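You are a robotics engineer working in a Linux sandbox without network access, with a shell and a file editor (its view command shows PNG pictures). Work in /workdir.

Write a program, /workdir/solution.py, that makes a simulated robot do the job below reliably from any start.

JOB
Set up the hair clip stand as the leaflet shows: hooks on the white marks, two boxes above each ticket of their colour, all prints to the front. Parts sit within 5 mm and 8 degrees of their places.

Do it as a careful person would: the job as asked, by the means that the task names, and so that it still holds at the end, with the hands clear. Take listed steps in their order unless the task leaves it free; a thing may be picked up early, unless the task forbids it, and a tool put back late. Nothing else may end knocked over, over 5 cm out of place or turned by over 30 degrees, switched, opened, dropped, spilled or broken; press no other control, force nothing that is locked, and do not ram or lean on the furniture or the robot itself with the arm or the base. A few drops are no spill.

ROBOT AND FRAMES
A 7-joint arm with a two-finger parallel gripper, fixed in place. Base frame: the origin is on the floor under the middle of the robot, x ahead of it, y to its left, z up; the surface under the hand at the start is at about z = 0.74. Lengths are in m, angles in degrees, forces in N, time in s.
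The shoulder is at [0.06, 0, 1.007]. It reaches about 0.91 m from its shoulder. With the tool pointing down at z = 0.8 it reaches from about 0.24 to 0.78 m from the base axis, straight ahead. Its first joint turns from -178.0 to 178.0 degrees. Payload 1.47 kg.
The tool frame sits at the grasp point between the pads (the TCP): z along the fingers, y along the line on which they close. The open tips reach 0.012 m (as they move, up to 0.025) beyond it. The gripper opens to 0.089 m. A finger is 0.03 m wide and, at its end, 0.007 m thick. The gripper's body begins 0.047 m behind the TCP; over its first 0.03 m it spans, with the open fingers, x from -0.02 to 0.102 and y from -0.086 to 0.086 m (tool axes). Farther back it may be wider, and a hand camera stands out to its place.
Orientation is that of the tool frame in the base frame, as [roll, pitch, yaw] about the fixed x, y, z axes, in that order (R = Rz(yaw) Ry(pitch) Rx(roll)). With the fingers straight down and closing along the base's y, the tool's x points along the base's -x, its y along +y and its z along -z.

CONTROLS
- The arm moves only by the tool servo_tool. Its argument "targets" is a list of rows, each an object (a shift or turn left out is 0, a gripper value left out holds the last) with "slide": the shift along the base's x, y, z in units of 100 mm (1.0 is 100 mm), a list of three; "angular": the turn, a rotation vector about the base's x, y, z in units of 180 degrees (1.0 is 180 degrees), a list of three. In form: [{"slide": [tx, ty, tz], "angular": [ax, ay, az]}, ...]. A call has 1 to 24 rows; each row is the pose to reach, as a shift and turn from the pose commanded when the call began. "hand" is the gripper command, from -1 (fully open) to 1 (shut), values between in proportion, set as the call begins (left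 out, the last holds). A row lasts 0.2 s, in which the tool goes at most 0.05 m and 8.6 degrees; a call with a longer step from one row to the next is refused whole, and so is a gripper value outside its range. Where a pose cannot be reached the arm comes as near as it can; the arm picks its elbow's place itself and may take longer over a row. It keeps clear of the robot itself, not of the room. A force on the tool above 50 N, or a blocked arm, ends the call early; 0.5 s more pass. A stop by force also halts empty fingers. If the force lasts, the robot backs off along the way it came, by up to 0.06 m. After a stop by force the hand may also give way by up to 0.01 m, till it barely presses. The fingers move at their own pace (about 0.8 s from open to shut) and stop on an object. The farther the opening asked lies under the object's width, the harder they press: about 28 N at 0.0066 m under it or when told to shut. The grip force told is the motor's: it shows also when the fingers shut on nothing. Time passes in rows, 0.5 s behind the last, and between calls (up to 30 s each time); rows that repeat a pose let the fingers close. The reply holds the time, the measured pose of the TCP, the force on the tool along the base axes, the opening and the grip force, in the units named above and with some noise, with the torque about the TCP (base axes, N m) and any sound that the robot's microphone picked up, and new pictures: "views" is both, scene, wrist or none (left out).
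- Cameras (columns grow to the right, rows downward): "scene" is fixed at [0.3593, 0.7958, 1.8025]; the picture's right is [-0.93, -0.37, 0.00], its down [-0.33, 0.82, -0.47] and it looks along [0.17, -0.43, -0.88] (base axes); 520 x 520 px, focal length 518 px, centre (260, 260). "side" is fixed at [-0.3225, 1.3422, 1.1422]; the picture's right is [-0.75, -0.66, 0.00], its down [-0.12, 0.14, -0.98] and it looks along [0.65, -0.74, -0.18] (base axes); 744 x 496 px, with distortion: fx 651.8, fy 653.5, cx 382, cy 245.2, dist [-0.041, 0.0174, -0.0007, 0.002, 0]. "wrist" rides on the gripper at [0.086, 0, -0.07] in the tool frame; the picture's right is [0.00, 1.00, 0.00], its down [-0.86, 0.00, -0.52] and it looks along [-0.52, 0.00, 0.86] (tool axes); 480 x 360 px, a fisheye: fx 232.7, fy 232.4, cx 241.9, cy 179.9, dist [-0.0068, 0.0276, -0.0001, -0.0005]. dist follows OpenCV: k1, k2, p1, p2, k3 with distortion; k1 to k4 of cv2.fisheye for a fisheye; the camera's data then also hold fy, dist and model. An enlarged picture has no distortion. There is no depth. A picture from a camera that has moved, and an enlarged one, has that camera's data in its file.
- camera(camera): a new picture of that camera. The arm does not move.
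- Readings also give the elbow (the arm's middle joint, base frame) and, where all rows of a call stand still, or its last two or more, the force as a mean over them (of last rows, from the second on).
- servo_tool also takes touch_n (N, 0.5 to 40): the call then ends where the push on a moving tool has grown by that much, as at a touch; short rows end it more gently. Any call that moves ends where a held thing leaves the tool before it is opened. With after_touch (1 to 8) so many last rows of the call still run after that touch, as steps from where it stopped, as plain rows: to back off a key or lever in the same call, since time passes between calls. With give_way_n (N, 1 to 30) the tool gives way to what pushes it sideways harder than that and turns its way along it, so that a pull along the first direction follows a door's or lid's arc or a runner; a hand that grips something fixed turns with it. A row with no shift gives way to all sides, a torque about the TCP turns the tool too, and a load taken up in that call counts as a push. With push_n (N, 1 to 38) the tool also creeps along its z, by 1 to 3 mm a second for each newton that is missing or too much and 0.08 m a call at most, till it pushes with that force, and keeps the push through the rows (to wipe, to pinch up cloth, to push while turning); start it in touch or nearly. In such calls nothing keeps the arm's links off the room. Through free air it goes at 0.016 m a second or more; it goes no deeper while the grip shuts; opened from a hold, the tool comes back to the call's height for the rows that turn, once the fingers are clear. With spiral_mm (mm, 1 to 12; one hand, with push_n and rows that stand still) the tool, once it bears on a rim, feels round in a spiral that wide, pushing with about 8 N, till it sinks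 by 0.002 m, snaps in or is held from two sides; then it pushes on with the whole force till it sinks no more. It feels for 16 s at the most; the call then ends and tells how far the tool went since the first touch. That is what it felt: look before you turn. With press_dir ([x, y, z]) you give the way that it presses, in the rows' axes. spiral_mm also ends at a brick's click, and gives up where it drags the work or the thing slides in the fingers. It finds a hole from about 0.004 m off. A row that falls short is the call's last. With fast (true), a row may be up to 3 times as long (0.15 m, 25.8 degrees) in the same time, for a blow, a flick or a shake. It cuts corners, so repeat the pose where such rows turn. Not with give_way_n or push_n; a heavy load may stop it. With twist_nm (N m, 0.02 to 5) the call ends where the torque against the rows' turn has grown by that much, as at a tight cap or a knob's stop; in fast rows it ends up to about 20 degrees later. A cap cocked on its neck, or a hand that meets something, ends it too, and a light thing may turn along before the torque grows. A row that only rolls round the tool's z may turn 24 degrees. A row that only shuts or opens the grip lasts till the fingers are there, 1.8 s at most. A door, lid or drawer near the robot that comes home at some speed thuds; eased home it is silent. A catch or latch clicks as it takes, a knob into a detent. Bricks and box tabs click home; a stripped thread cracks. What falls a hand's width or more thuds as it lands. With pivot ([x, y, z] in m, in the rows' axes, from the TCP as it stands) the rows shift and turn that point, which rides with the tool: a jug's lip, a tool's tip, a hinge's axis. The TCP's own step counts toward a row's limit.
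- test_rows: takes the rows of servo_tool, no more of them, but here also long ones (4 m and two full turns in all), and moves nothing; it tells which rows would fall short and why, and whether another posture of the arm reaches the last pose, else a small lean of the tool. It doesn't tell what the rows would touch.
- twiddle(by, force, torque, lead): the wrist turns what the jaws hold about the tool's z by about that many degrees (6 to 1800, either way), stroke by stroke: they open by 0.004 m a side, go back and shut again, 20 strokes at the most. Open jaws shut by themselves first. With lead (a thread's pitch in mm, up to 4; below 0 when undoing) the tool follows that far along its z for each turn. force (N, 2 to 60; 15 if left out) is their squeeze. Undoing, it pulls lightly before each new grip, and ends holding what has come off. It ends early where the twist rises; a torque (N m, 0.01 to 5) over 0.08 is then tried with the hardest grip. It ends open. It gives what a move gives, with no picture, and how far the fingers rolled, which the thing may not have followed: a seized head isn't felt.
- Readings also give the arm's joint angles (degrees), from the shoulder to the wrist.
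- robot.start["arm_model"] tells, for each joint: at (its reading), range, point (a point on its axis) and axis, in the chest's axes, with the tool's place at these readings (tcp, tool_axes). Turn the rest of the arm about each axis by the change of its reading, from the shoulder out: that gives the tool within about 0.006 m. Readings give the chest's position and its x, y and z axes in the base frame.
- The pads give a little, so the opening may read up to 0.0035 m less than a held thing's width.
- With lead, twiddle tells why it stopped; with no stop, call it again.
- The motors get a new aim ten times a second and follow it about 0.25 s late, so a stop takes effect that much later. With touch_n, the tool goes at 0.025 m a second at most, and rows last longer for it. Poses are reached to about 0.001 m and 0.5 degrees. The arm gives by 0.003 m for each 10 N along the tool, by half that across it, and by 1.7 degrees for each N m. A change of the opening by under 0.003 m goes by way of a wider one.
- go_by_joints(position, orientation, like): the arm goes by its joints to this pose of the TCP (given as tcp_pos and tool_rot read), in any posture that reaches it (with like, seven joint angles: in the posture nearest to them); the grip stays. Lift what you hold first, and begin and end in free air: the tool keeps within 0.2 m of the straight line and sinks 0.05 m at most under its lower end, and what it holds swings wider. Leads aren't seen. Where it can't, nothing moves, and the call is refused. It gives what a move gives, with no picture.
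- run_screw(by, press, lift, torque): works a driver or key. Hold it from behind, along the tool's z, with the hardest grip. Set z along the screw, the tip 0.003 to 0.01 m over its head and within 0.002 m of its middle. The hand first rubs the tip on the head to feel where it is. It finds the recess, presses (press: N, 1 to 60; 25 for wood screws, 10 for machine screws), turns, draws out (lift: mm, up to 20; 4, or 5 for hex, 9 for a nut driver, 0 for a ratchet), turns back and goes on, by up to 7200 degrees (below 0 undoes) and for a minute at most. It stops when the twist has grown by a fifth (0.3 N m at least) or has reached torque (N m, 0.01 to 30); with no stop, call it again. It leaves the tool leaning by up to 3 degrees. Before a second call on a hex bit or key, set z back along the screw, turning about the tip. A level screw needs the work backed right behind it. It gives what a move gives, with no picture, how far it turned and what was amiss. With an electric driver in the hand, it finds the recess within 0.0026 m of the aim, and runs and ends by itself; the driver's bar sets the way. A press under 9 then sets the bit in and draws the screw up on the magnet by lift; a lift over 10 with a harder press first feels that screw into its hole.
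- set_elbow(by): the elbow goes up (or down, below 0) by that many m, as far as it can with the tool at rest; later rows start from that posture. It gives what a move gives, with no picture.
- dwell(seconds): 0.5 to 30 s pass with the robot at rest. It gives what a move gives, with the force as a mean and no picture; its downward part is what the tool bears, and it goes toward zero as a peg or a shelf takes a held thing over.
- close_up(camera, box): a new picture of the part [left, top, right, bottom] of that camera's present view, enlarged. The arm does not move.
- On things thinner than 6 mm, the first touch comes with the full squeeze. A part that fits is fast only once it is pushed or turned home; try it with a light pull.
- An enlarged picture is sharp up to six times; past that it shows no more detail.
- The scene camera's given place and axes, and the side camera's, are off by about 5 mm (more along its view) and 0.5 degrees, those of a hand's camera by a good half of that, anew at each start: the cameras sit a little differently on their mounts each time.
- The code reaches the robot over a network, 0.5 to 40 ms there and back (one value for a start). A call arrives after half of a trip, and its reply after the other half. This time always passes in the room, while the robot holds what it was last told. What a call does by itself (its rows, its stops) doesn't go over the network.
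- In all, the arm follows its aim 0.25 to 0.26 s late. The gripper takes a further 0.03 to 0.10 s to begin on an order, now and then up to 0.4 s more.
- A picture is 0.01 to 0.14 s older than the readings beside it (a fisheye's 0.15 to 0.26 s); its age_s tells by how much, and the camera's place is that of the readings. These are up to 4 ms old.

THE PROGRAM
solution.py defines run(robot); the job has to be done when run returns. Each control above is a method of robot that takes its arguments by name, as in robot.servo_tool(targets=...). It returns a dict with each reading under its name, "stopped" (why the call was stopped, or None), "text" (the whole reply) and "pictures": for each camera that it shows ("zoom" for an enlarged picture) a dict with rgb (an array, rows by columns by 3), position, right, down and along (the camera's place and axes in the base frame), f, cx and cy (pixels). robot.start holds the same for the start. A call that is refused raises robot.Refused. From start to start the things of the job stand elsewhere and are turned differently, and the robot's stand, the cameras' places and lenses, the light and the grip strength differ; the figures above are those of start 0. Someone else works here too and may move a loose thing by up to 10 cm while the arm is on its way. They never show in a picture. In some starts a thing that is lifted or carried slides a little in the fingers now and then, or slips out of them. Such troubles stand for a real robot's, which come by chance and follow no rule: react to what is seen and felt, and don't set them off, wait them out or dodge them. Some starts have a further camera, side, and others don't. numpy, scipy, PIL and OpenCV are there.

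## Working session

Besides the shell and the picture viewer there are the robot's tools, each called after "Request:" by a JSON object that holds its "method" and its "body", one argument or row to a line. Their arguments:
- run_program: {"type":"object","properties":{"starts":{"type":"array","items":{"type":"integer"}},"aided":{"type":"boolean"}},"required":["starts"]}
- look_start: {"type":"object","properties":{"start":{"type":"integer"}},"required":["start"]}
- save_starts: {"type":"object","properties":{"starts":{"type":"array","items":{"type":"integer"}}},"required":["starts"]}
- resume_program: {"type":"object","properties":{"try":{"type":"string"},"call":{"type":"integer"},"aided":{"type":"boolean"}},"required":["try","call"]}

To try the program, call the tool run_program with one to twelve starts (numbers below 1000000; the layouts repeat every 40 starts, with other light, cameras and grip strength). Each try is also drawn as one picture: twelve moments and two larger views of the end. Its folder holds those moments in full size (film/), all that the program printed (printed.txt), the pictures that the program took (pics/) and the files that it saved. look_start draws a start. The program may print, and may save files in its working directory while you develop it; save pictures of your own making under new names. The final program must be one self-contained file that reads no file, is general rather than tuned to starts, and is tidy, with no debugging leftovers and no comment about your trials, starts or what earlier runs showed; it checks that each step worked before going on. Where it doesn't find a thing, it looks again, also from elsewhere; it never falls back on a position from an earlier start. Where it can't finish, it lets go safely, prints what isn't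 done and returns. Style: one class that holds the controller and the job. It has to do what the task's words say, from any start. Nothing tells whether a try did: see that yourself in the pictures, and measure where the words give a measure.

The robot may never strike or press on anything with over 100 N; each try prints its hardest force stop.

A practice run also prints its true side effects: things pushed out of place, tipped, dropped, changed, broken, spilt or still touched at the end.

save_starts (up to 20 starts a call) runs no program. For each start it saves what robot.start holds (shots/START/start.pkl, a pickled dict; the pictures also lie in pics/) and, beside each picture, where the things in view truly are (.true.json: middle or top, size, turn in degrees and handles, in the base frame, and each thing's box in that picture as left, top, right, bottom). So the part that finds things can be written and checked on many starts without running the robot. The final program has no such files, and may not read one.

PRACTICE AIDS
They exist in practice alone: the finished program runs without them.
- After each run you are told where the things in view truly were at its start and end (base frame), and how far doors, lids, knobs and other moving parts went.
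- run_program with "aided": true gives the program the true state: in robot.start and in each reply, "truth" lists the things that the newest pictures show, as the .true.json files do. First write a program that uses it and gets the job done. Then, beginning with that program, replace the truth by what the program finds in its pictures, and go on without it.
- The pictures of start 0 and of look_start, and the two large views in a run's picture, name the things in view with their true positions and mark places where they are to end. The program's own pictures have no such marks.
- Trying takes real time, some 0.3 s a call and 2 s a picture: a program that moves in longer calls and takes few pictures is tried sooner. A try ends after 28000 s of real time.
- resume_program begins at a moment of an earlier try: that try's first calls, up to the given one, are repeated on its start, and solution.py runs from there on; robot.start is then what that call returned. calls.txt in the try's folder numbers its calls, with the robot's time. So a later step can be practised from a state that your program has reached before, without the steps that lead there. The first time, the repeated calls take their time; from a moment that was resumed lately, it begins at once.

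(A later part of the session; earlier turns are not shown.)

```bash
cd /workdir && cat src/f_grips.py src/b_shapes.py
```

```text
# ---------------------------------------------------------------- grips and routes

DOWN = turn('y', 180)
FLIPS = np.eye(4), turn('z', 180)
CLOSING = {'x': turn('z', 90) @ DOWN, 'y': DOWN, 'z': turn('x', 90) @ DOWN}


def straddle(section, reach, depth):
    """For fingers that reach so deep past a point, and a section's rim about that point: the middle and the span
    of what lies between them, and how far the tips overlap the corner that is met first."""
    across, along = section @ reach[:3, 1], section @ unit(reach[:3, 2] * [0, 1, 1])
    across, along = across[along < depth], along[along < depth]
    return (across.min() + across.max()) / 2, np.ptp(across), depth - along[[across.argmin(), across.argmax()]].min()


def make_grips(axis, face, gap, xs, ys, zs, pitches, rolls=(0,), cost=0.0):
    """Ways to pinch the block `face` of a part along one of its axes, with a cost for each, grouped by opening.

    `hold` is the tool's pose in the held part. `reach` is its pose before the fingers close: with a
    roll, they stand askew, meet the part both at once and tip it into line as they shut.
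    """
    width, groups = np.ptp(face[:, 'xyz'.index(axis)]), defaultdict(list)
    tip = fingertip(width)
    pad = np.array(list(itertools.product(np.arange(-14, 15, 2.0), [0], tip - np.arange(1, 36, 2.0))))
    corners = face[[0, 0, 1, 1, 0], 1:2] * [0, 1, 0] + face[[0, 1, 1, 0, 0], 2:] * [0, 0, 1]
    rim = np.concatenate(np.linspace(corners[:-1], corners[1:], 40))
    for y, z, pitch, roll in itertools.product(ys, zs, pitches, rolls):
        level = CLOSING[axis] @ turn('y', pitch) @ shift(z=5 - tip)
        askew, opening, extra = turn('x', roll) @ level, width + 2 * gap, cost
        if roll:
            sine = abs(level[0, 2])
            middle, span, overlap = straddle(rim - [0, y, z], askew, 5 * np.sqrt(1 - sine ** 2) + 15 * sine)
            if overlap < 5:
                continue
            askew, opening = askew @ shift(y=middle), np.ceil(span + 2 * max(2, gap - abs(roll) / 7))
            extra += 1 + abs(roll) / 5 + 2 * max(0, 9 - overlap)
        for point in (shift(x, y, z) for x in xs):
            touching = apply(point @ level, pad)
            touching = touching[inside(touching, face[None])[:, 0]]
            if len(touching) >= 12:
                total = extra + 100 / len(touching) + np.linalg.norm((touching.mean(0) - face.mean(0))[:2]) / 15
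                groups[opening] += [(point @ level @ flip, point @ askew @ flip, total) for flip in FLIPS]
    return [Record(width=width, opening=opening, **dict(zip(('holds', 'reaches', 'costs'), map(np.array, zip(*grips)))))
            for opening, grips in groups.items()]


def all_round(grips, ends):
    """Grips made for a rod along y, spun round it in steps and set on the rod between these ends."""
    _, run, rise = ends[0] - ends[1]
    frame = shift(*ends.mean(0)) @ turn('x', np.degrees(np.arctan2(rise, run)))
    spins = np.array([frame @ turn('y', angle) for angle in range(0, 360, 15)])[:, None]
    return Record(width=grips.width, opening=grips.opening, costs=np.tile(grips.costs, len(spins)),
                  holds=np.concatenate(spins @ grips.holds), reaches=np.concatenate(spins @ grips.reaches))


def gap_costs(gaps):
    """What it costs to pass things by so few mm."""
    return np.where(gaps > 1.6, 1.5 * np.maximum(0, 6 / np.maximum(gaps - 0.5, 1) - 1), np.inf)


def lean_costs(poses):
    """What it costs to hold the tool other than straight down."""
    return 1.5 * np.arccos(np.clip(-poses[:, 2, 2], -1, 1)) ** 1.2


def both_ways(*values):
    return sorted({sign * value for value in values for sign in (1, -1)}, key=abs)


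BAR, CLIP = block(-135, 135, -4, 4, -11, 11), block(-13, 13, -7.8, 7.8, -26, 0)
BOX, SIGN = block(-28, 28, -8, 8, 0, 72), block(-135, 135, -2, 2, 0, 62)
SHANK = block(-1.75, 1.75, -35, 35, -1.75, 1.75)
PITCHES, ANY_PITCH = both_ways(0, 10, 20, 30, 40, 50), range(0, 360, 10)
ROLLS, BAR_DEPTHS = both_ways(0, 8, 16, 22, 27, 31, 34, 36, 38, 40), (-3, 0, 2, 3.5, 5, 6, 7, 8, 9)
GRIPS = {
    'bar': (make_grips('y', BAR, 7, both_ways(0, 20, 40), [0], BAR_DEPTHS, PITCHES[:9], ROLLS)
            + make_grips('z', BAR, 4.5, both_ways(0, 20, 40), both_ways(3, 4, 5, 6.5, 8, 10, 12), [0],
                         [side + pitch for side in (0, 180) for pitch in PITCHES[:7]], cost=2)),
    'hook': (make_grips('y', CLIP, 5.5, both_ways(0, 4, 8), [0], (-9, -6, -3), PITCHES)
             + make_grips('y', CLIP, 4, both_ways(3, 7, 11), [0], (-8, -4, 0), both_ways(50, 60, 70), cost=2)),
    'box': (make_grips('x', BOX, 6, [0], both_ways(0, 3, 6, 9, 12), (50, 58, 64, 69), PITCHES)
            + make_grips('x', BOX, 6, [0], both_ways(5, 7, 9, 11), (42, 54), both_ways(40, 50, 60, 70), cost=2)),
    'sign': make_grips('y', SIGN, 8, both_ways(0, 20, 40), [0], (34, 44, 50), PITCHES),
}
# Further grips, good enough for turning a part over or for fetching it nearer.
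SPARE_GRIPS = {
    'bar': (make_grips('y', BAR, 7, both_ways(80, 115), [0], BAR_DEPTHS, PITCHES, ROLLS)
            + make_grips('z', BAR, 4.5, both_ways(80, 115), both_ways(3, 4, 5, 6.5, 8, 10, 12), [0],
                         [side + pitch for side in (0, 180) for pitch in PITCHES], cost=2)),
    'hook': (make_grips('y', CLIP, 4, both_ways(0, 5, 9, 13), [0], (0, -4, -9, -16, -22, -26), ANY_PITCH, cost=2)
             + make_grips('x', CLIP, 4, [0], both_ways(0, 4, 8), (0, -4, -9, -16, -22, -26), ANY_PITCH, cost=3)
             + [all_round(*make_grips('x', SHANK, 7, [0], (-20, 0, 14), (-1, 2), both_ways(0, 20, 40)), ROD[:2])]),
    'box': (make_grips('x', BOX, 6, [0], both_ways(0, 3, 5, 7, 9), (20, 36, 54), ANY_PITCH, cost=2)
            + make_grips('y', BOX, 6, both_ways(0, 12, 22), [0], (12, 36, 60), ANY_PITCH, cost=2)),
    'sign': [],
}
RELEASE_GAP = 4.0
GRASP_ERROR = 1.0  # how much nearer than planned the hand may pass things, once it holds a part
SET_DOWN_GAP = 6.0
BACK_OFF = 60.0
LIFTS = {'bar': 80, 'hook': 60, 'box': 110, 'sign': 70}
BAR_SEAT = shift(0, 30.3, 161)
HOOK_SEAT = shift(z=15)
SIGN_SEAT = shift(0, 55.2, 200)
ROWS = (-7.2, -30.2)
HOLE_PLAY = 4.2
SETTLING = 1.0  # how far a box slides down its rod as it is let go
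INSPECTED = list(itertools.product((-110, 110), (-60, 45), (120, 180)))
APPROACHES = {'bar': ((-12, 65), (-2, 26), (0, 24)), 'hook': ((0, 48), (0, 32)), 'sign': ((0, 48), (0, 30))}
NUDGES = dict.fromkeys(APPROACHES, [(0, y, 0) for y in both_ways(0, 1.2, 2.4)])
NUDGES['box'] = [(0, 0, 0), (0, 0, -3), (0, 0, 3), (3, 0, 0), (-3, 0, 0)]
# A part that stops this near its place holds there by itself.
NEAR_ENOUGH = {'bar': 12, 'hook': 8, 'box': 8, 'sign': 16}


def list_steps(tickets, remote=()):
    """The leaflet's steps, in their order; each knows the step that carries its part, and the one behind it.

    A row of boxes begins at the remote marks, where the hand needs the most room.
    """
    def step(name, kind, base=None, behind=None, colour=None, **place):
        return Record(name=name, kind=kind, base=base, behind=behind, colour=colour, part=None, trail=[], tries=0,
                      swing=0, **place)

    bar = step('bar', 'bar')
    hooks = [step(f'hook over the {tickets[x]} ticket', 'hook', bar, x=x) for x in sorted(MARKS, key=abs)]
    rear = [step(f'rear {tickets[hook.x]} box', 'box', hook, None, tickets[hook.x], y=ROWS[0])
            for hook in sorted(hooks, key=lambda hook: hook.x not in remote)]
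    front = [step(f'front {box.colour} box', 'box', box.base, box, box.colour, y=ROWS[1]) for box in rear]
    return [bar, *hooks, *rear, *front, step('sign', 'sign')]


def seat_of(step, stand):
    """Where a step's part belongs, in the stand's frame."""
    if step.kind in ('bar', 'sign'):
        return BAR_SEAT if step.kind == 'bar' else SIGN_SEAT
    if step.kind == 'hook':
        bar = apply(invert(stand.pose), step.base.part.pose[:3, 3])
        return shift(bar[0] / 2 + step.x, bar[1], BAR_SEAT[2, 3]) @ HOOK_SEAT
    return on_rod(step, stand, step.y) @ shift(z=-HOLE_PLAY)


def on_rod(step, stand, y):
    """A box's pose in the stand's frame with its hole centred on its hook's rod, or ahead of it."""
    rod = apply(invert(stand.pose) @ step.base.part.pose, ROD)[::-1]
    return shift(np.interp(y, rod[:, 1], rod[:, 0]), y, np.interp(y, rod[:, 1], rod[:, 2]) - HOLE_Z)


def route_for(step, stand):
    """The poses that a step's part passes through: waiting, lined up, on its way, and in its place."""
    seat = seat_of(step, stand)
    if step.kind == 'box':
        seat = shift(y=-SETTLING) @ seat
        bend, tip = apply(invert(stand.pose) @ step.base.part.pose, ROD)[1:, 1]
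        stops = [on_rod(step, stand, y) for y in (tip - 38, tip - 8, tip, bend, seat[1, 3])]
        swing = shift(z=HOLE_Z) @ turn('y', step.swing) @ shift(z=-HOLE_Z)
        return [stand.pose @ stop @ swing for stop in stops + [seat]]
    return [stand.pose @ shift(0, y, z) @ seat for y, z in APPROACHES[step.kind] + ((0, 0),)]


def likely_poses(step, stand):
    """Where a mounted part may be found: a long one may be in at one end only, a hanging one may have slid."""
    seat = stand.pose @ seat_of(step, stand)
    if step.kind in ('bar', 'sign'):
        return [seat] + [seat @ shift(z=9.5) @ turn('y', tilt) for tilt in both_ways(4)]
    along = stand.pose[:3, 0 if step.kind == 'hook' else 1]
    offsets = both_ways(0, 6, 12, 18, 24) + [-30, -36, -42, -48] * (step.kind == 'box')
    return [shift(*offset * along) @ blend(step.part.pose, seat, 0.25) for offset in offsets]


def misfit(step, stand):
    """How far a step's part is from its place: along what carries it and upward (mm), and turned (degrees)."""
    seat, pose = seat_of(step, stand), invert(stand.pose) @ step.part.pose
    mark = np.zeros(3) if step.kind == 'hook' else step.part.shape.middle
    offset = apply(pose, mark) - apply(seat, mark)
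    return offset[1 if step.kind == 'box' else 0], offset[2], difference(pose, seat)[1]


# ---------------------------------------------------------------- shapes

def fingertip(opening):
    """How far the fingertips reach beyond the TCP."""
    return np.sqrt(55 ** 2 - (opening / 2 - 9) ** 2) - 30


def hand_blocks(opening, stroke=0.0):
    """The gripper and its camera in the tool frame, with the room that the fingers sweep in a stroke."""
    pad, inner, tip = opening / 2, (opening - stroke) / 2, fingertip(opening - stroke)
    blocks = [block(-22, 22, -56, 56, -77, -47), block(-40, 40, -56, 56, -175, -77),
              block(-58, -25, -25, 25, -130, -75), block(68, 104, -17, 17, -98, -48),
              block(40, 85, -10, 10, -150, -88)]
    for side in (-1, 1):
        blocks += [block(-15, 15, side * inner, side * (pad + 7.5), tip - 12, tip),
                   block(-16, 16, side * inner, side * (pad + 12), tip - 38, tip - 12),
                   block(-18, 18, side * inner, side * (pad + 21), tip - 50, tip - 38),
                   block(-14, 14, side * inner, side * (pad + 42), -95, tip - 50)]
    return np.array(blocks)


def inside(points, blocks, margin=0.0):
    """For each point and block, whether the point lies in the block."""
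    return ((points[:, None] > blocks[:, 0] - margin) & (points[:, None] < blocks[:, 1] + margin)).all(2)


def make_shape(painted, mirror=(), lines=(), rods=(), unseen=()):
    """A part's model: coloured blocks, and points along the edges that a picture can show.

    mirror lists blocks that are there on both sides of x = 0, rods are (from, to, radius),
    and unseen blocks count for collisions only.
    """
    painted = list(painted) + [(colour, np.sort(b * [side, 1, 1], axis=0)) for colour, b in mirror for side in (-1, 1)]
    blocks = np.array([b for _, b in painted])
    segments = [(a, b, 0, 'line') for a, b in lines]
    segments += [(a, b, side * radius, 'rod') for a, b, radius in rods for side in (-1, 1)]
    for corners in blocks:
        corners = np.array(list(itertools.product(*corners.T)))
        segments += [(corners[i], corners[i | bit], 0, 'block') for i in range(8) for bit in (1, 2, 4) if not i & bit]
    edges = []
    for a, b, radius, sort in segments:
        span = np.subtract(b, a, dtype=float)
        count = int(np.ceil(1.5 * np.sqrt(np.linalg.norm(span))))
        points = a + (np.arange(count)[:, None] + 0.5) / count * span
        if sort == 'block':
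            across = 0.3 * np.eye(3)[span == 0]
            filled = sum(inside(points + np.dot(signs, across), blocks).any(1).astype(int)
                         for signs in itertools.product((-1, 1), repeat=2))
            points = points[(filled % 2 == 1) & (np.linalg.norm(span) > 2.5)]
        edges += [np.r_[point, unit(span), radius, sort == 'line' and a[1] == b[1]] for point in points]
    edges, body = np.array(edges), np.array(list(blocks) + list(unseen))
    middle = (edges[:, :3].min(0) + edges[:, :3].max(0)) / 2
    return Record(blocks=blocks, colours=[colour for colour, _ in painted], body=body, rods=rods,
                  middle=middle, points=edges[:, :3], tangents=edges[:, 3:6], radii=edges[:, 6],
                  on_face=edges[:, 7] > 0)


def ring(radius, y, z):
    points = [(radius * np.cos(a), y, z + radius * np.sin(a)) for a in np.linspace(0, 2 * np.pi, 17)]
    return list(zip(points, points[1:]))


def band(x):
    corners = [(x, -4, -11), (x, -4, 11), (x, 4, 11), (x, 4, -11)]
    return list(zip(corners, corners[1:] + corners[:1]))


NUMBERS = itertools.count()
MARKS = (-85.0, 0.0, 85.0)
ROD = np.array([(0, -8, -22.8), (0, -78.2, -13.8), (0, -88.8, -9.5)])
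HOLE_Z = 88.2

# Every part's front is its -y side. The bar's origin is its middle, a hook's the top of
# its clip, and every other part's the middle of its foot.
SHAPES = {
    'stand': make_shape(
        [('white', block(-150, 150, -70, 75, 0, 10)), ('red', block(-150, 150, -75, -70, 0, 35.7))],
        mirror=[('white', b) for b in (
            block(122.5, 143.2, 34.8, 65.7, 10, 200), block(122.5, 143.2, 46.2, 52.6, 200, 219.5),
            block(122.5, 143.2, 57.8, 65.7, 200, 219.5), block(136.6, 143.2, 52.6, 57.8, 200, 219.5),
            block(122.5, 143.2, 20.4, 34.8, 142.3, 150), block(122.5, 143.2, 20.4, 25.8, 150, 168),
            block(136.6, 143.2, 25.8, 34.8, 150, 168))]),
    'bar': make_shape(
        [('white', block(-4, 4, -4, 4, -11, 11))],
        mirror=[('black', block(4, 81, -4, 4, -11, 11)), ('white', block(81, 89, -4, 4, -11, 11)),
                ('black', block(89, 135, -4, 4, -11, 11))],
        lines=[line for x in MARKS for side in (-4, 4) for line in band(x + side)]),
    'hook': make_shape(
        [('white', block(-13, 13, -7.8, 7.8, -4, 0)), (None, block(-13, 13, -7.8, -4.2, -28.2, -4)),
         (None, block(-13, 13, 4.2, 7.8, -26.2, -4))],
        rods=[(a, b, 1.75) for a, b in zip(ROD, ROD[1:])],
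        unseen=[block(-2, 2, -28, -8, -24, -18), block(-2, 2, -60, -28, -21.5, -14), block(-2, 2, -90, -60, -17.5, -8.5)]),
    'box': make_shape([('own', block(-28, 28, -8, 8, 0, 72)), ('own', block(-28, 28, -1, 1, 72, 100.8))],
                      lines=ring(6.1, -1, HOLE_Z) + ring(6.1, 1, HOLE_Z)),
    'sign': make_shape([('sign', block(-135, 135, -2, 2, 0, 62))]),
    'bar holder': make_shape([('brown', block(-141, 141, -18.5, 18.5, 0, 10))]),
    'hook holder': make_shape([('brown', block(-85, 85, -50, 30, 0, 8)), (None, block(-85, 85, -4, 4, 8, 45))]),
    'carton': make_shape([('brown', block(-33.5, 33.5, -133, 133, 0, 32))]),
    'sign holder': make_shape([('brown', block(-141, 141, -16.5, 16.5, 0, 20))]),
    'leaflet': make_shape([('white', block(-220, 220, -15, 15, 0, 4))],
                          unseen=[block(-230, 230, 21 * k - 22, 150, 0, 47 * (k + 1)) for k in range(6)]),
}


def new_part(kind, pose, colour=None):
    return Record(number=next(NUMBERS), kind=kind, shape=SHAPES[kind], pose=pose, colour=colour,
                  mounted=False, astray=False, came_from=pose)


def middle_of(part):
    return apply(part.pose, part.shape.middle)
```

```bash
cd /workdir && cat src/a_geometry.py src/e_fallen.py
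```

```text
"""Sets up the hair clip stand: bar, hooks, two rows of boxes, header sign.

Lengths are in mm and angles in degrees; a pose is a 4 x 4 matrix in the base frame.
Parts are found by their colours in views from above, measured by fitting their edges in
the hand camera's pictures, and looked at again before each grasp and after each release.
"""
import itertools
from collections import Counter, defaultdict
from types import SimpleNamespace as Record

import cv2
import numpy as np
from scipy.spatial.transform import Rotation

TABLE_Z = 740.0


# ---------------------------------------------------------------- geometry

def shift(x=0.0, y=0.0, z=0.0):
    pose = np.eye(4)
    pose[:3, 3] = x, y, z
    return pose


def turn(axis, degrees):
    pose = np.eye(4)
    pose[:3, :3] = Rotation.from_euler(axis, degrees, degrees=True).as_matrix()
    return pose


def from_step(step):
    """The pose for a shift (mm) and a rotation vector (radians)."""
    pose = shift(*step[:3])
    pose[:3, :3] = Rotation.from_rotvec(step[3:]).as_matrix()
    return pose


def to_step(pose):
    return np.r_[pose[:3, 3], Rotation.from_matrix(pose[:3, :3]).as_rotvec()]


def invert(pose):
    return np.linalg.inv(pose)


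def apply(pose, points):
    return np.asarray(points, float) @ pose[:3, :3].T + pose[:3, 3]


def unit(vectors):
    return vectors / np.maximum(np.linalg.norm(vectors, axis=-1, keepdims=True), 1e-9)


def difference(a, b):
    """How far apart two poses are: (mm, degrees)."""
    step = to_step(invert(a) @ b)
    return np.linalg.norm(step[:3]), np.degrees(np.linalg.norm(step[3:]))


def yaw_of(pose):
    return np.degrees(np.arctan2(pose[1, 0], pose[0, 0]))


def blend(a, b, share):
    return a @ from_step(share * to_step(invert(a) @ b))


def spread_out(points, spacing):
    """The points in their order, but for those that lie within the spacing of an earlier one."""
    kept = []
    while len(points):
        kept.append(points[0])
        points = points[np.linalg.norm(points - points[0], axis=1) > spacing]
    return kept


def block(x0, x1, y0, y1, z0, z1):
    """A cuboid as its low and its high corner."""
    return np.sort(np.array([[x0, y0, z0], [x1, y1, z1]], float), axis=0)


def solids(pose, blocks):
    """Cuboids set at a pose, as the poses of their middles and their half sizes."""
    blocks = np.asarray(blocks)
    middles = np.tile(np.eye(4), (len(blocks), 1, 1))
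    middles[:, :3, 3] = blocks.mean(1)
    return pose[..., None, :, :] @ middles, (blocks[:, 1] - blocks[:, 0]) / 2


def distance_to(points, obstacles):
    """Distances of points (..., 3) to each obstacle (..., obstacles)."""
    poses, halves = obstacles
    local = (points @ np.concatenate(poses[:, :3, :3], axis=1)).reshape(points.shape[:-1] + halves.shape)
    local -= np.einsum('oji,oj->oi', poses[:, :3, :3], poses[:, :3, 3])
    return np.linalg.norm(np.maximum(np.abs(local) - halves, 0), axis=-1)


def clearance(poses, blocks, obstacles, enough=40.0):
    """For each pose, the least gap between the blocks set there and the obstacles."""
    middles, halves = solids(np.asarray(poses), blocks)
    near = distance_to(middles[..., :3, 3], obstacles) - np.linalg.norm(halves, axis=1)[:, None] < enough
    which, own, other = np.nonzero(near)
    a, b, half_a, half_b = middles[which, own], obstacles[0][other], halves[own], obstacles[1][other]
    rot = a[:, :3, :3].transpose(0, 2, 1) @ b[:, :3, :3]
    off = np.einsum('nji,nj->ni', a[:, :3, :3], b[:, :3, 3] - a[:, :3, 3])
    size = np.abs(rot)
    gap = np.maximum((np.abs(off) - half_a - np.einsum('nij,nj->ni', size, half_b)).max(1),
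                     (np.abs(np.einsum('nji,nj->ni', rot, off)) - half_b
                      - np.einsum('nji,nj->ni', size, half_a)).max(1))
    for i, j in itertools.product(range(3), repeat=2):
        i1, i2, j1, j2 = (i + 1) % 3, (i + 2) % 3, (j + 1) % 3, (j + 2) % 3
        length = np.hypot(rot[:, i1, j], rot[:, i2, j])
        apart = (np.abs(off[:, i2] * rot[:, i1, j] - off[:, i1] * rot[:, i2, j])
                 - half_a[:, i1] * size[:, i2, j] - half_a[:, i2] * size[:, i1, j]
                 - half_b[:, j1] * size[:, i, j2] - half_b[:, j2] * size[:, i, j1])
        gap = np.where(length > 0.05, np.maximum(gap, apart / np.maximum(length, 0.05)), gap)
    least = np.full(len(middles), enough, float)
    np.minimum.at(least, which, gap)
    return least


def hidden(points, eye, blocks):
    """Which points have one of the blocks between them and the eye."""
    ray = eye - points
    ray = np.where(np.abs(ray) < 1e-6, 1e-6, ray)[:, None]
    low = (blocks[:, 0] + 0.2 - points[:, None]) / ray
    high = (blocks[:, 1] - 0.2 - points[:, None]) / ray
    enter, leave = np.minimum(low, high).max(2), np.maximum(low, high).min(2)
    return ((enter < leave) & (leave > 0) & (enter < 1)).any(1)


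# ---------------------------------------------------------------- arm

def read_arm(start):
    """The arm's joint axes and tool at the start readings, in the base frame."""
    model, chest, tool = start['arm_model'], np.eye(4), np.eye(4)
    chest[:3, :3], chest[:3, 3] = np.transpose(start['chest axes']), np.multiply(start['chest position'], 1000)
    tool[:3, :3] = Rotation.from_matrix(np.transpose(model['tool_axes'])).as_matrix()
    tool[:3, 3] = np.multiply(model['tcp'], 1000)
    points = apply(chest, np.multiply(model['point'], 1000))
    return Record(at=np.array(model['at']), limits=np.array(model['range']), points=points, shoulder=points[0],
                  axes=unit(np.array(model['axis']) @ chest[:3, :3].T), tool=chest @ tool)


def forward(arm, joints):
    """Tool poses, joint places and joint axes for rows of joint angles."""
    frame = np.tile(np.eye(4), (len(joints), 1, 1))
    points, axes = [], []
    for point, axis, angle in zip(arm.points, arm.axes, np.radians(joints - arm.at).T[..., None, None]):
        points.append(frame[:, :3, :3] @ point + frame[:, :3, 3])
        axes.append(frame[:, :3, :3] @ axis)
        spin = np.zeros((4, 4))
        spin[:3, :3] = np.cross(np.eye(3), axis)
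        spin[:3, 3] = -spin[:3, :3] @ point
        frame = frame @ (np.eye(4) + np.sin(angle) * spin + (1 - np.cos(angle)) * (spin @ spin))
    return frame @ arm.tool, np.stack(points, 1), np.stack(axes, 1)


def inverse(arm, poses, joints):
    """Joint angles for the poses, from a guess whose third joint is kept, and their strain.

    The strain grows near joint limits and the stretched arm, and is infinite out of reach.
    """
    joints, free = np.array(joints, float), [0, 1, 3, 4, 5, 6]
    for _ in range(25):
        tool, points, axes = forward(arm, joints)
        spin = Rotation.from_matrix(poses[:, :3, :3] @ tool[:, :3, :3].transpose(0, 2, 1)).as_rotvec()
        error = np.hstack([(poses[:, :3, 3] - tool[:, :3, 3]) / 300, spin])
        if np.abs(error).max() < 1e-4:
            break
        rates = np.concatenate([np.cross(axes, tool[:, None, :3, 3] - points) / 300, axes], axis=2)[:, free]
        step = np.linalg.solve(rates @ rates.transpose(0, 2, 1) + 1e-3 * np.eye(6), rates @ error[..., None])[..., 0]
        joints[:, free] += np.degrees(step / np.maximum(1, np.abs(step).max(1, keepdims=True) / 0.5))
        joints[:, 3] = np.maximum(joints[:, 3], 28)
        joints[:, [0, 4, 6]] = (joints[:, [0, 4, 6]] + 180) % 360 - 180
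    room = np.minimum(joints - arm.limits[:, 0], arm.limits[:, 1] - joints).min(1)
    strain = (np.maximum(0, 25 - room) / 8 + np.maximum(0, 50 - joints[:, 3]) / 6 + np.abs(joints[:, 2]) / 60
              + np.maximum(0, 25 - joints[:, 5]) / 20 + np.maximum(0, np.abs(joints[:, 4]) - 60) / 30)
    return joints, np.where((np.abs(error).max(1) < 1e-3) & (room > 4), strain, np.inf)


def postures(arm, poses, swings=(0, -40, 40, -80, 80)):
    """For each pose, the easiest posture among several swings of the elbow, and its strain."""
    poses = np.asarray(poses)
    wrist = poses[:, :3, 3] - 150 * poses[:, :3, 2] - arm.shoulder
    heading = np.degrees(np.arctan2(wrist[:, 1], wrist[:, 0]))
    best, least = np.zeros((len(poses), 7)), np.full(len(poses), np.inf)
    for swing in swings:
        todo = np.nonzero((least > 0.2 + abs(swing) / 60) & (np.linalg.norm(wrist, axis=1) < 760))[0]
        if len(todo):
            guess = np.tile([0.0, 10, swing, 100, 0, 70, 0], (len(todo), 1))
            guess[:, 0] = heading[todo] - 0.7 * swing
            guess[:, 6] = heading[todo] - np.degrees(np.arctan2(-poses[todo, 0, 1], poses[todo, 1, 1])) - 180
            joints, strain = inverse(arm, poses[todo], guess)
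            better = strain < least[todo]
            best[todo[better]], least[todo[better]] = joints[better], strain[better]
    return best, least


def arm_clearance(arm, joints, obstacles):
    """The least gap between the arm's links and the obstacles, for rows of joint angles."""
    _, points, _ = forward(arm, joints)
    elbow, wrist, flange = points[:, 3], points[:, 5], points[:, 6]
    spine = np.stack([elbow + share * (wrist - elbow) for share in (0, 0.25, 0.5, 0.75, 1)] + [flange], 1)
    return distance_to(spine, obstacles).min((1, 2)) - 70


# ---------------------------------------------------------------- finding what has fallen

def grey_map(view, size, darker=False):
    """How much each pixel looks like a grey thing, smaller than the size, that stands out from its ground."""
    sharp, ground = (np.log(image + np.float32(8)) for image in (view.rgb, cv2.medianBlur(view.rgb, size)))
    contrast = (ground - sharp).mean(2) / 0.25 if darker else np.linalg.norm(sharp - ground, axis=2) / 0.15
    return np.clip(contrast - 0.6, 0, 1) * (view.colours['white'] + view.colours['black'])


def part_map(view, kind, colour):
    """How much each pixel looks like a part of this kind."""
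    if kind == 'hook':
        return cv2.dilate(grey_map(view, 35), np.ones((3, 3)))
    found = np.maximum(grey_map(view, 81, True), view.colours['black']) if kind == 'bar' else view.colours[colour or kind]
    return cv2.morphologyEx(found, cv2.MORPH_CLOSE, np.ones((9, 9)))


def over_table(view, corners):
    """1 where a view looks toward the table, 0 where it looks past it."""
    rim = np.concatenate([np.linspace(a, b, 30) for a, b in zip(corners, np.roll(corners, -1, axis=0))])
    pixels = project(view, np.c_[rim, np.full(len(rim), TABLE_Z)])
    return cv2.fillPoly(np.zeros(view.rgb.shape[:2], np.float32), [pixels.astype(np.int32)], 1)


def hull(views, kind, colour, grid, table, obstacles):
    """For a grid of points, how well each fits being in, and being out of, a part of this kind."""
    rows, total, count, least = grid.reshape(len(grid), -1, 3), 0, 0, 1
    for view in views:
        pixels = project(view, rows)
        visible = sample(open_pixels(view) * over_table(view, table), pixels)
        shown = visible * sample(part_map(view, kind, colour), pixels)
        total, count, least = total + shown, count + visible, np.minimum(least, shown + 1 - visible)
    least *= count > 1.5
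    within = (total / np.maximum(count, 0.8 * len(views))) ** 2 + 0.5 * least
    likely = within > 0.15
    gaps = distance_to(rows[likely], obstacles).min(-1)
    within[likely] = np.where(gaps > 0, within[likely] * np.clip(2 - gaps / 50, 0, 1), -0.5)
    return [np.pad(volume.reshape(grid.shape[:3]), 1) for volume in (within, -least)]


def shell(shape, random, count=70):
    """Points just in, and points a little out of, a shape's edges."""
    chosen = random.choice(np.nonzero(~shape.on_face)[0], count)
    points, ways = shape.points[chosen], unit(random.normal(size=(count, 60, 3)))
    room = distance_to(points[:, None] + 6 * ways, solids(np.eye(4), shape.body)).min(-1)
    outward = ways[np.arange(count), room.argmax(1)]
    return points - 2.5 * outward * (shape.radii[chosen] == 0)[:, None], points + 6 * outward


def turned_about(pivots, turns, shifts):
    poses = np.tile(np.eye(4), (len(pivots), 1, 1))
    poses[:, :3, :3], poses[:, :3, 3] = turns.as_matrix(), pivots + shifts - turns.apply(pivots)
    return poses


def crowding(places, scores):
    """For each place, how many better ones lie in the same small cell."""
    cells = (places // 30) @ [1, 1e3, 1e6]
    order = np.lexsort((-scores, cells))
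    ranks = np.empty(len(order))
    ranks[order] = np.arange(len(order)) - np.searchsorted(cells[order], cells[order])
    return ranks


def tumbled(views, kind, colour, centre, table, obstacles, count=24):
    """Likely poses of a part that may lie any way up: many random poses climb toward its hull."""
    shape, random = SHAPES[kind], np.random.default_rng(0)
    step, radius = {'hook': (3, 190), 'box': (4, 230)}.get(kind, (4, 280))
    low, high = np.r_[centre[:2] - radius, TABLE_Z - 2 * step], np.r_[centre[:2] + radius, TABLE_Z + 200]
    grid = np.stack(np.meshgrid(*(np.arange(a, b, step) for a, b in zip(low, high)), indexing='ij'), -1)
    cores = obstacles[0], np.maximum(obstacles[1] - 1, 0.5)
    within, without = hull(views, kind, colour, grid, table, cores)
    inner, outer = shell(shape, random)

    def scores(poses):
        total = 0
        for volume, points in ((within, inner), (without, outer)):
            cells = (poses[:, :3, :3] @ points.T + poses[:, :3, 3:] - low[:, None]) / step + 1.5
            total += volume.take(np.ravel_multi_index(cells.astype(int).transpose(1, 0, 2), volume.shape, 'clip'))
        return total.mean(1)

    weights = np.maximum(within[1:-1, 1:-1, 1:-1].ravel().astype(float), 1e-3) ** 5
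    seeds = grid.reshape(-1, 3)[random.choice(len(weights), 20000, p=weights / weights.sum())]
    pivots = random.choice(inner, len(seeds))
    poses = turned_about(pivots, Rotation.from_quat(random.normal(size=(len(seeds), 4))), seeds - pivots)
    best, levers = scores(poses), np.sqrt(inner.var(0).sum() - inner.var(0))
    for size in np.geomspace(10, 1.2, 150):
        ranks = crowding(poses[:, :3, :3] @ shape.middle + poses[:, :3, 3], best)
        keep = np.argsort(0.002 * ranks - best)[:max(1500, int(0.92 * len(best)))]
        poses, best = poses[keep], best[keep]
        shifts, turns = size * random.normal(size=(2, len(poses), 3)) * (random.random((2, len(poses), 3)) < 0.5)
        trials = poses @ turned_about(random.choice(inner, len(poses)), Rotation.from_rotvec(turns / levers), shifts)
        merits = scores(trials)
        poses[merits > best], best = trials[merits > best], np.maximum(merits, best)
    parts, places = [], poses[:, :3, :3] @ inner.T + poses[:, :3, 3:]
    best[np.abs(clearance(poses, shape.body, obstacles, 12)) > 9] = 0
    merits = best.copy()
    while len(parts) < count and merits.max() > 0.15:
        i = merits.argmax()
        parts.append(new_part(kind, poses[i], colour))
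        parts[-1].score = best[i]
        distances = np.linalg.norm(places - places[i], axis=1).mean(1)
        merits *= np.select([distances < 7, distances < 40], [0, 0.95], 1)
    return parts
```

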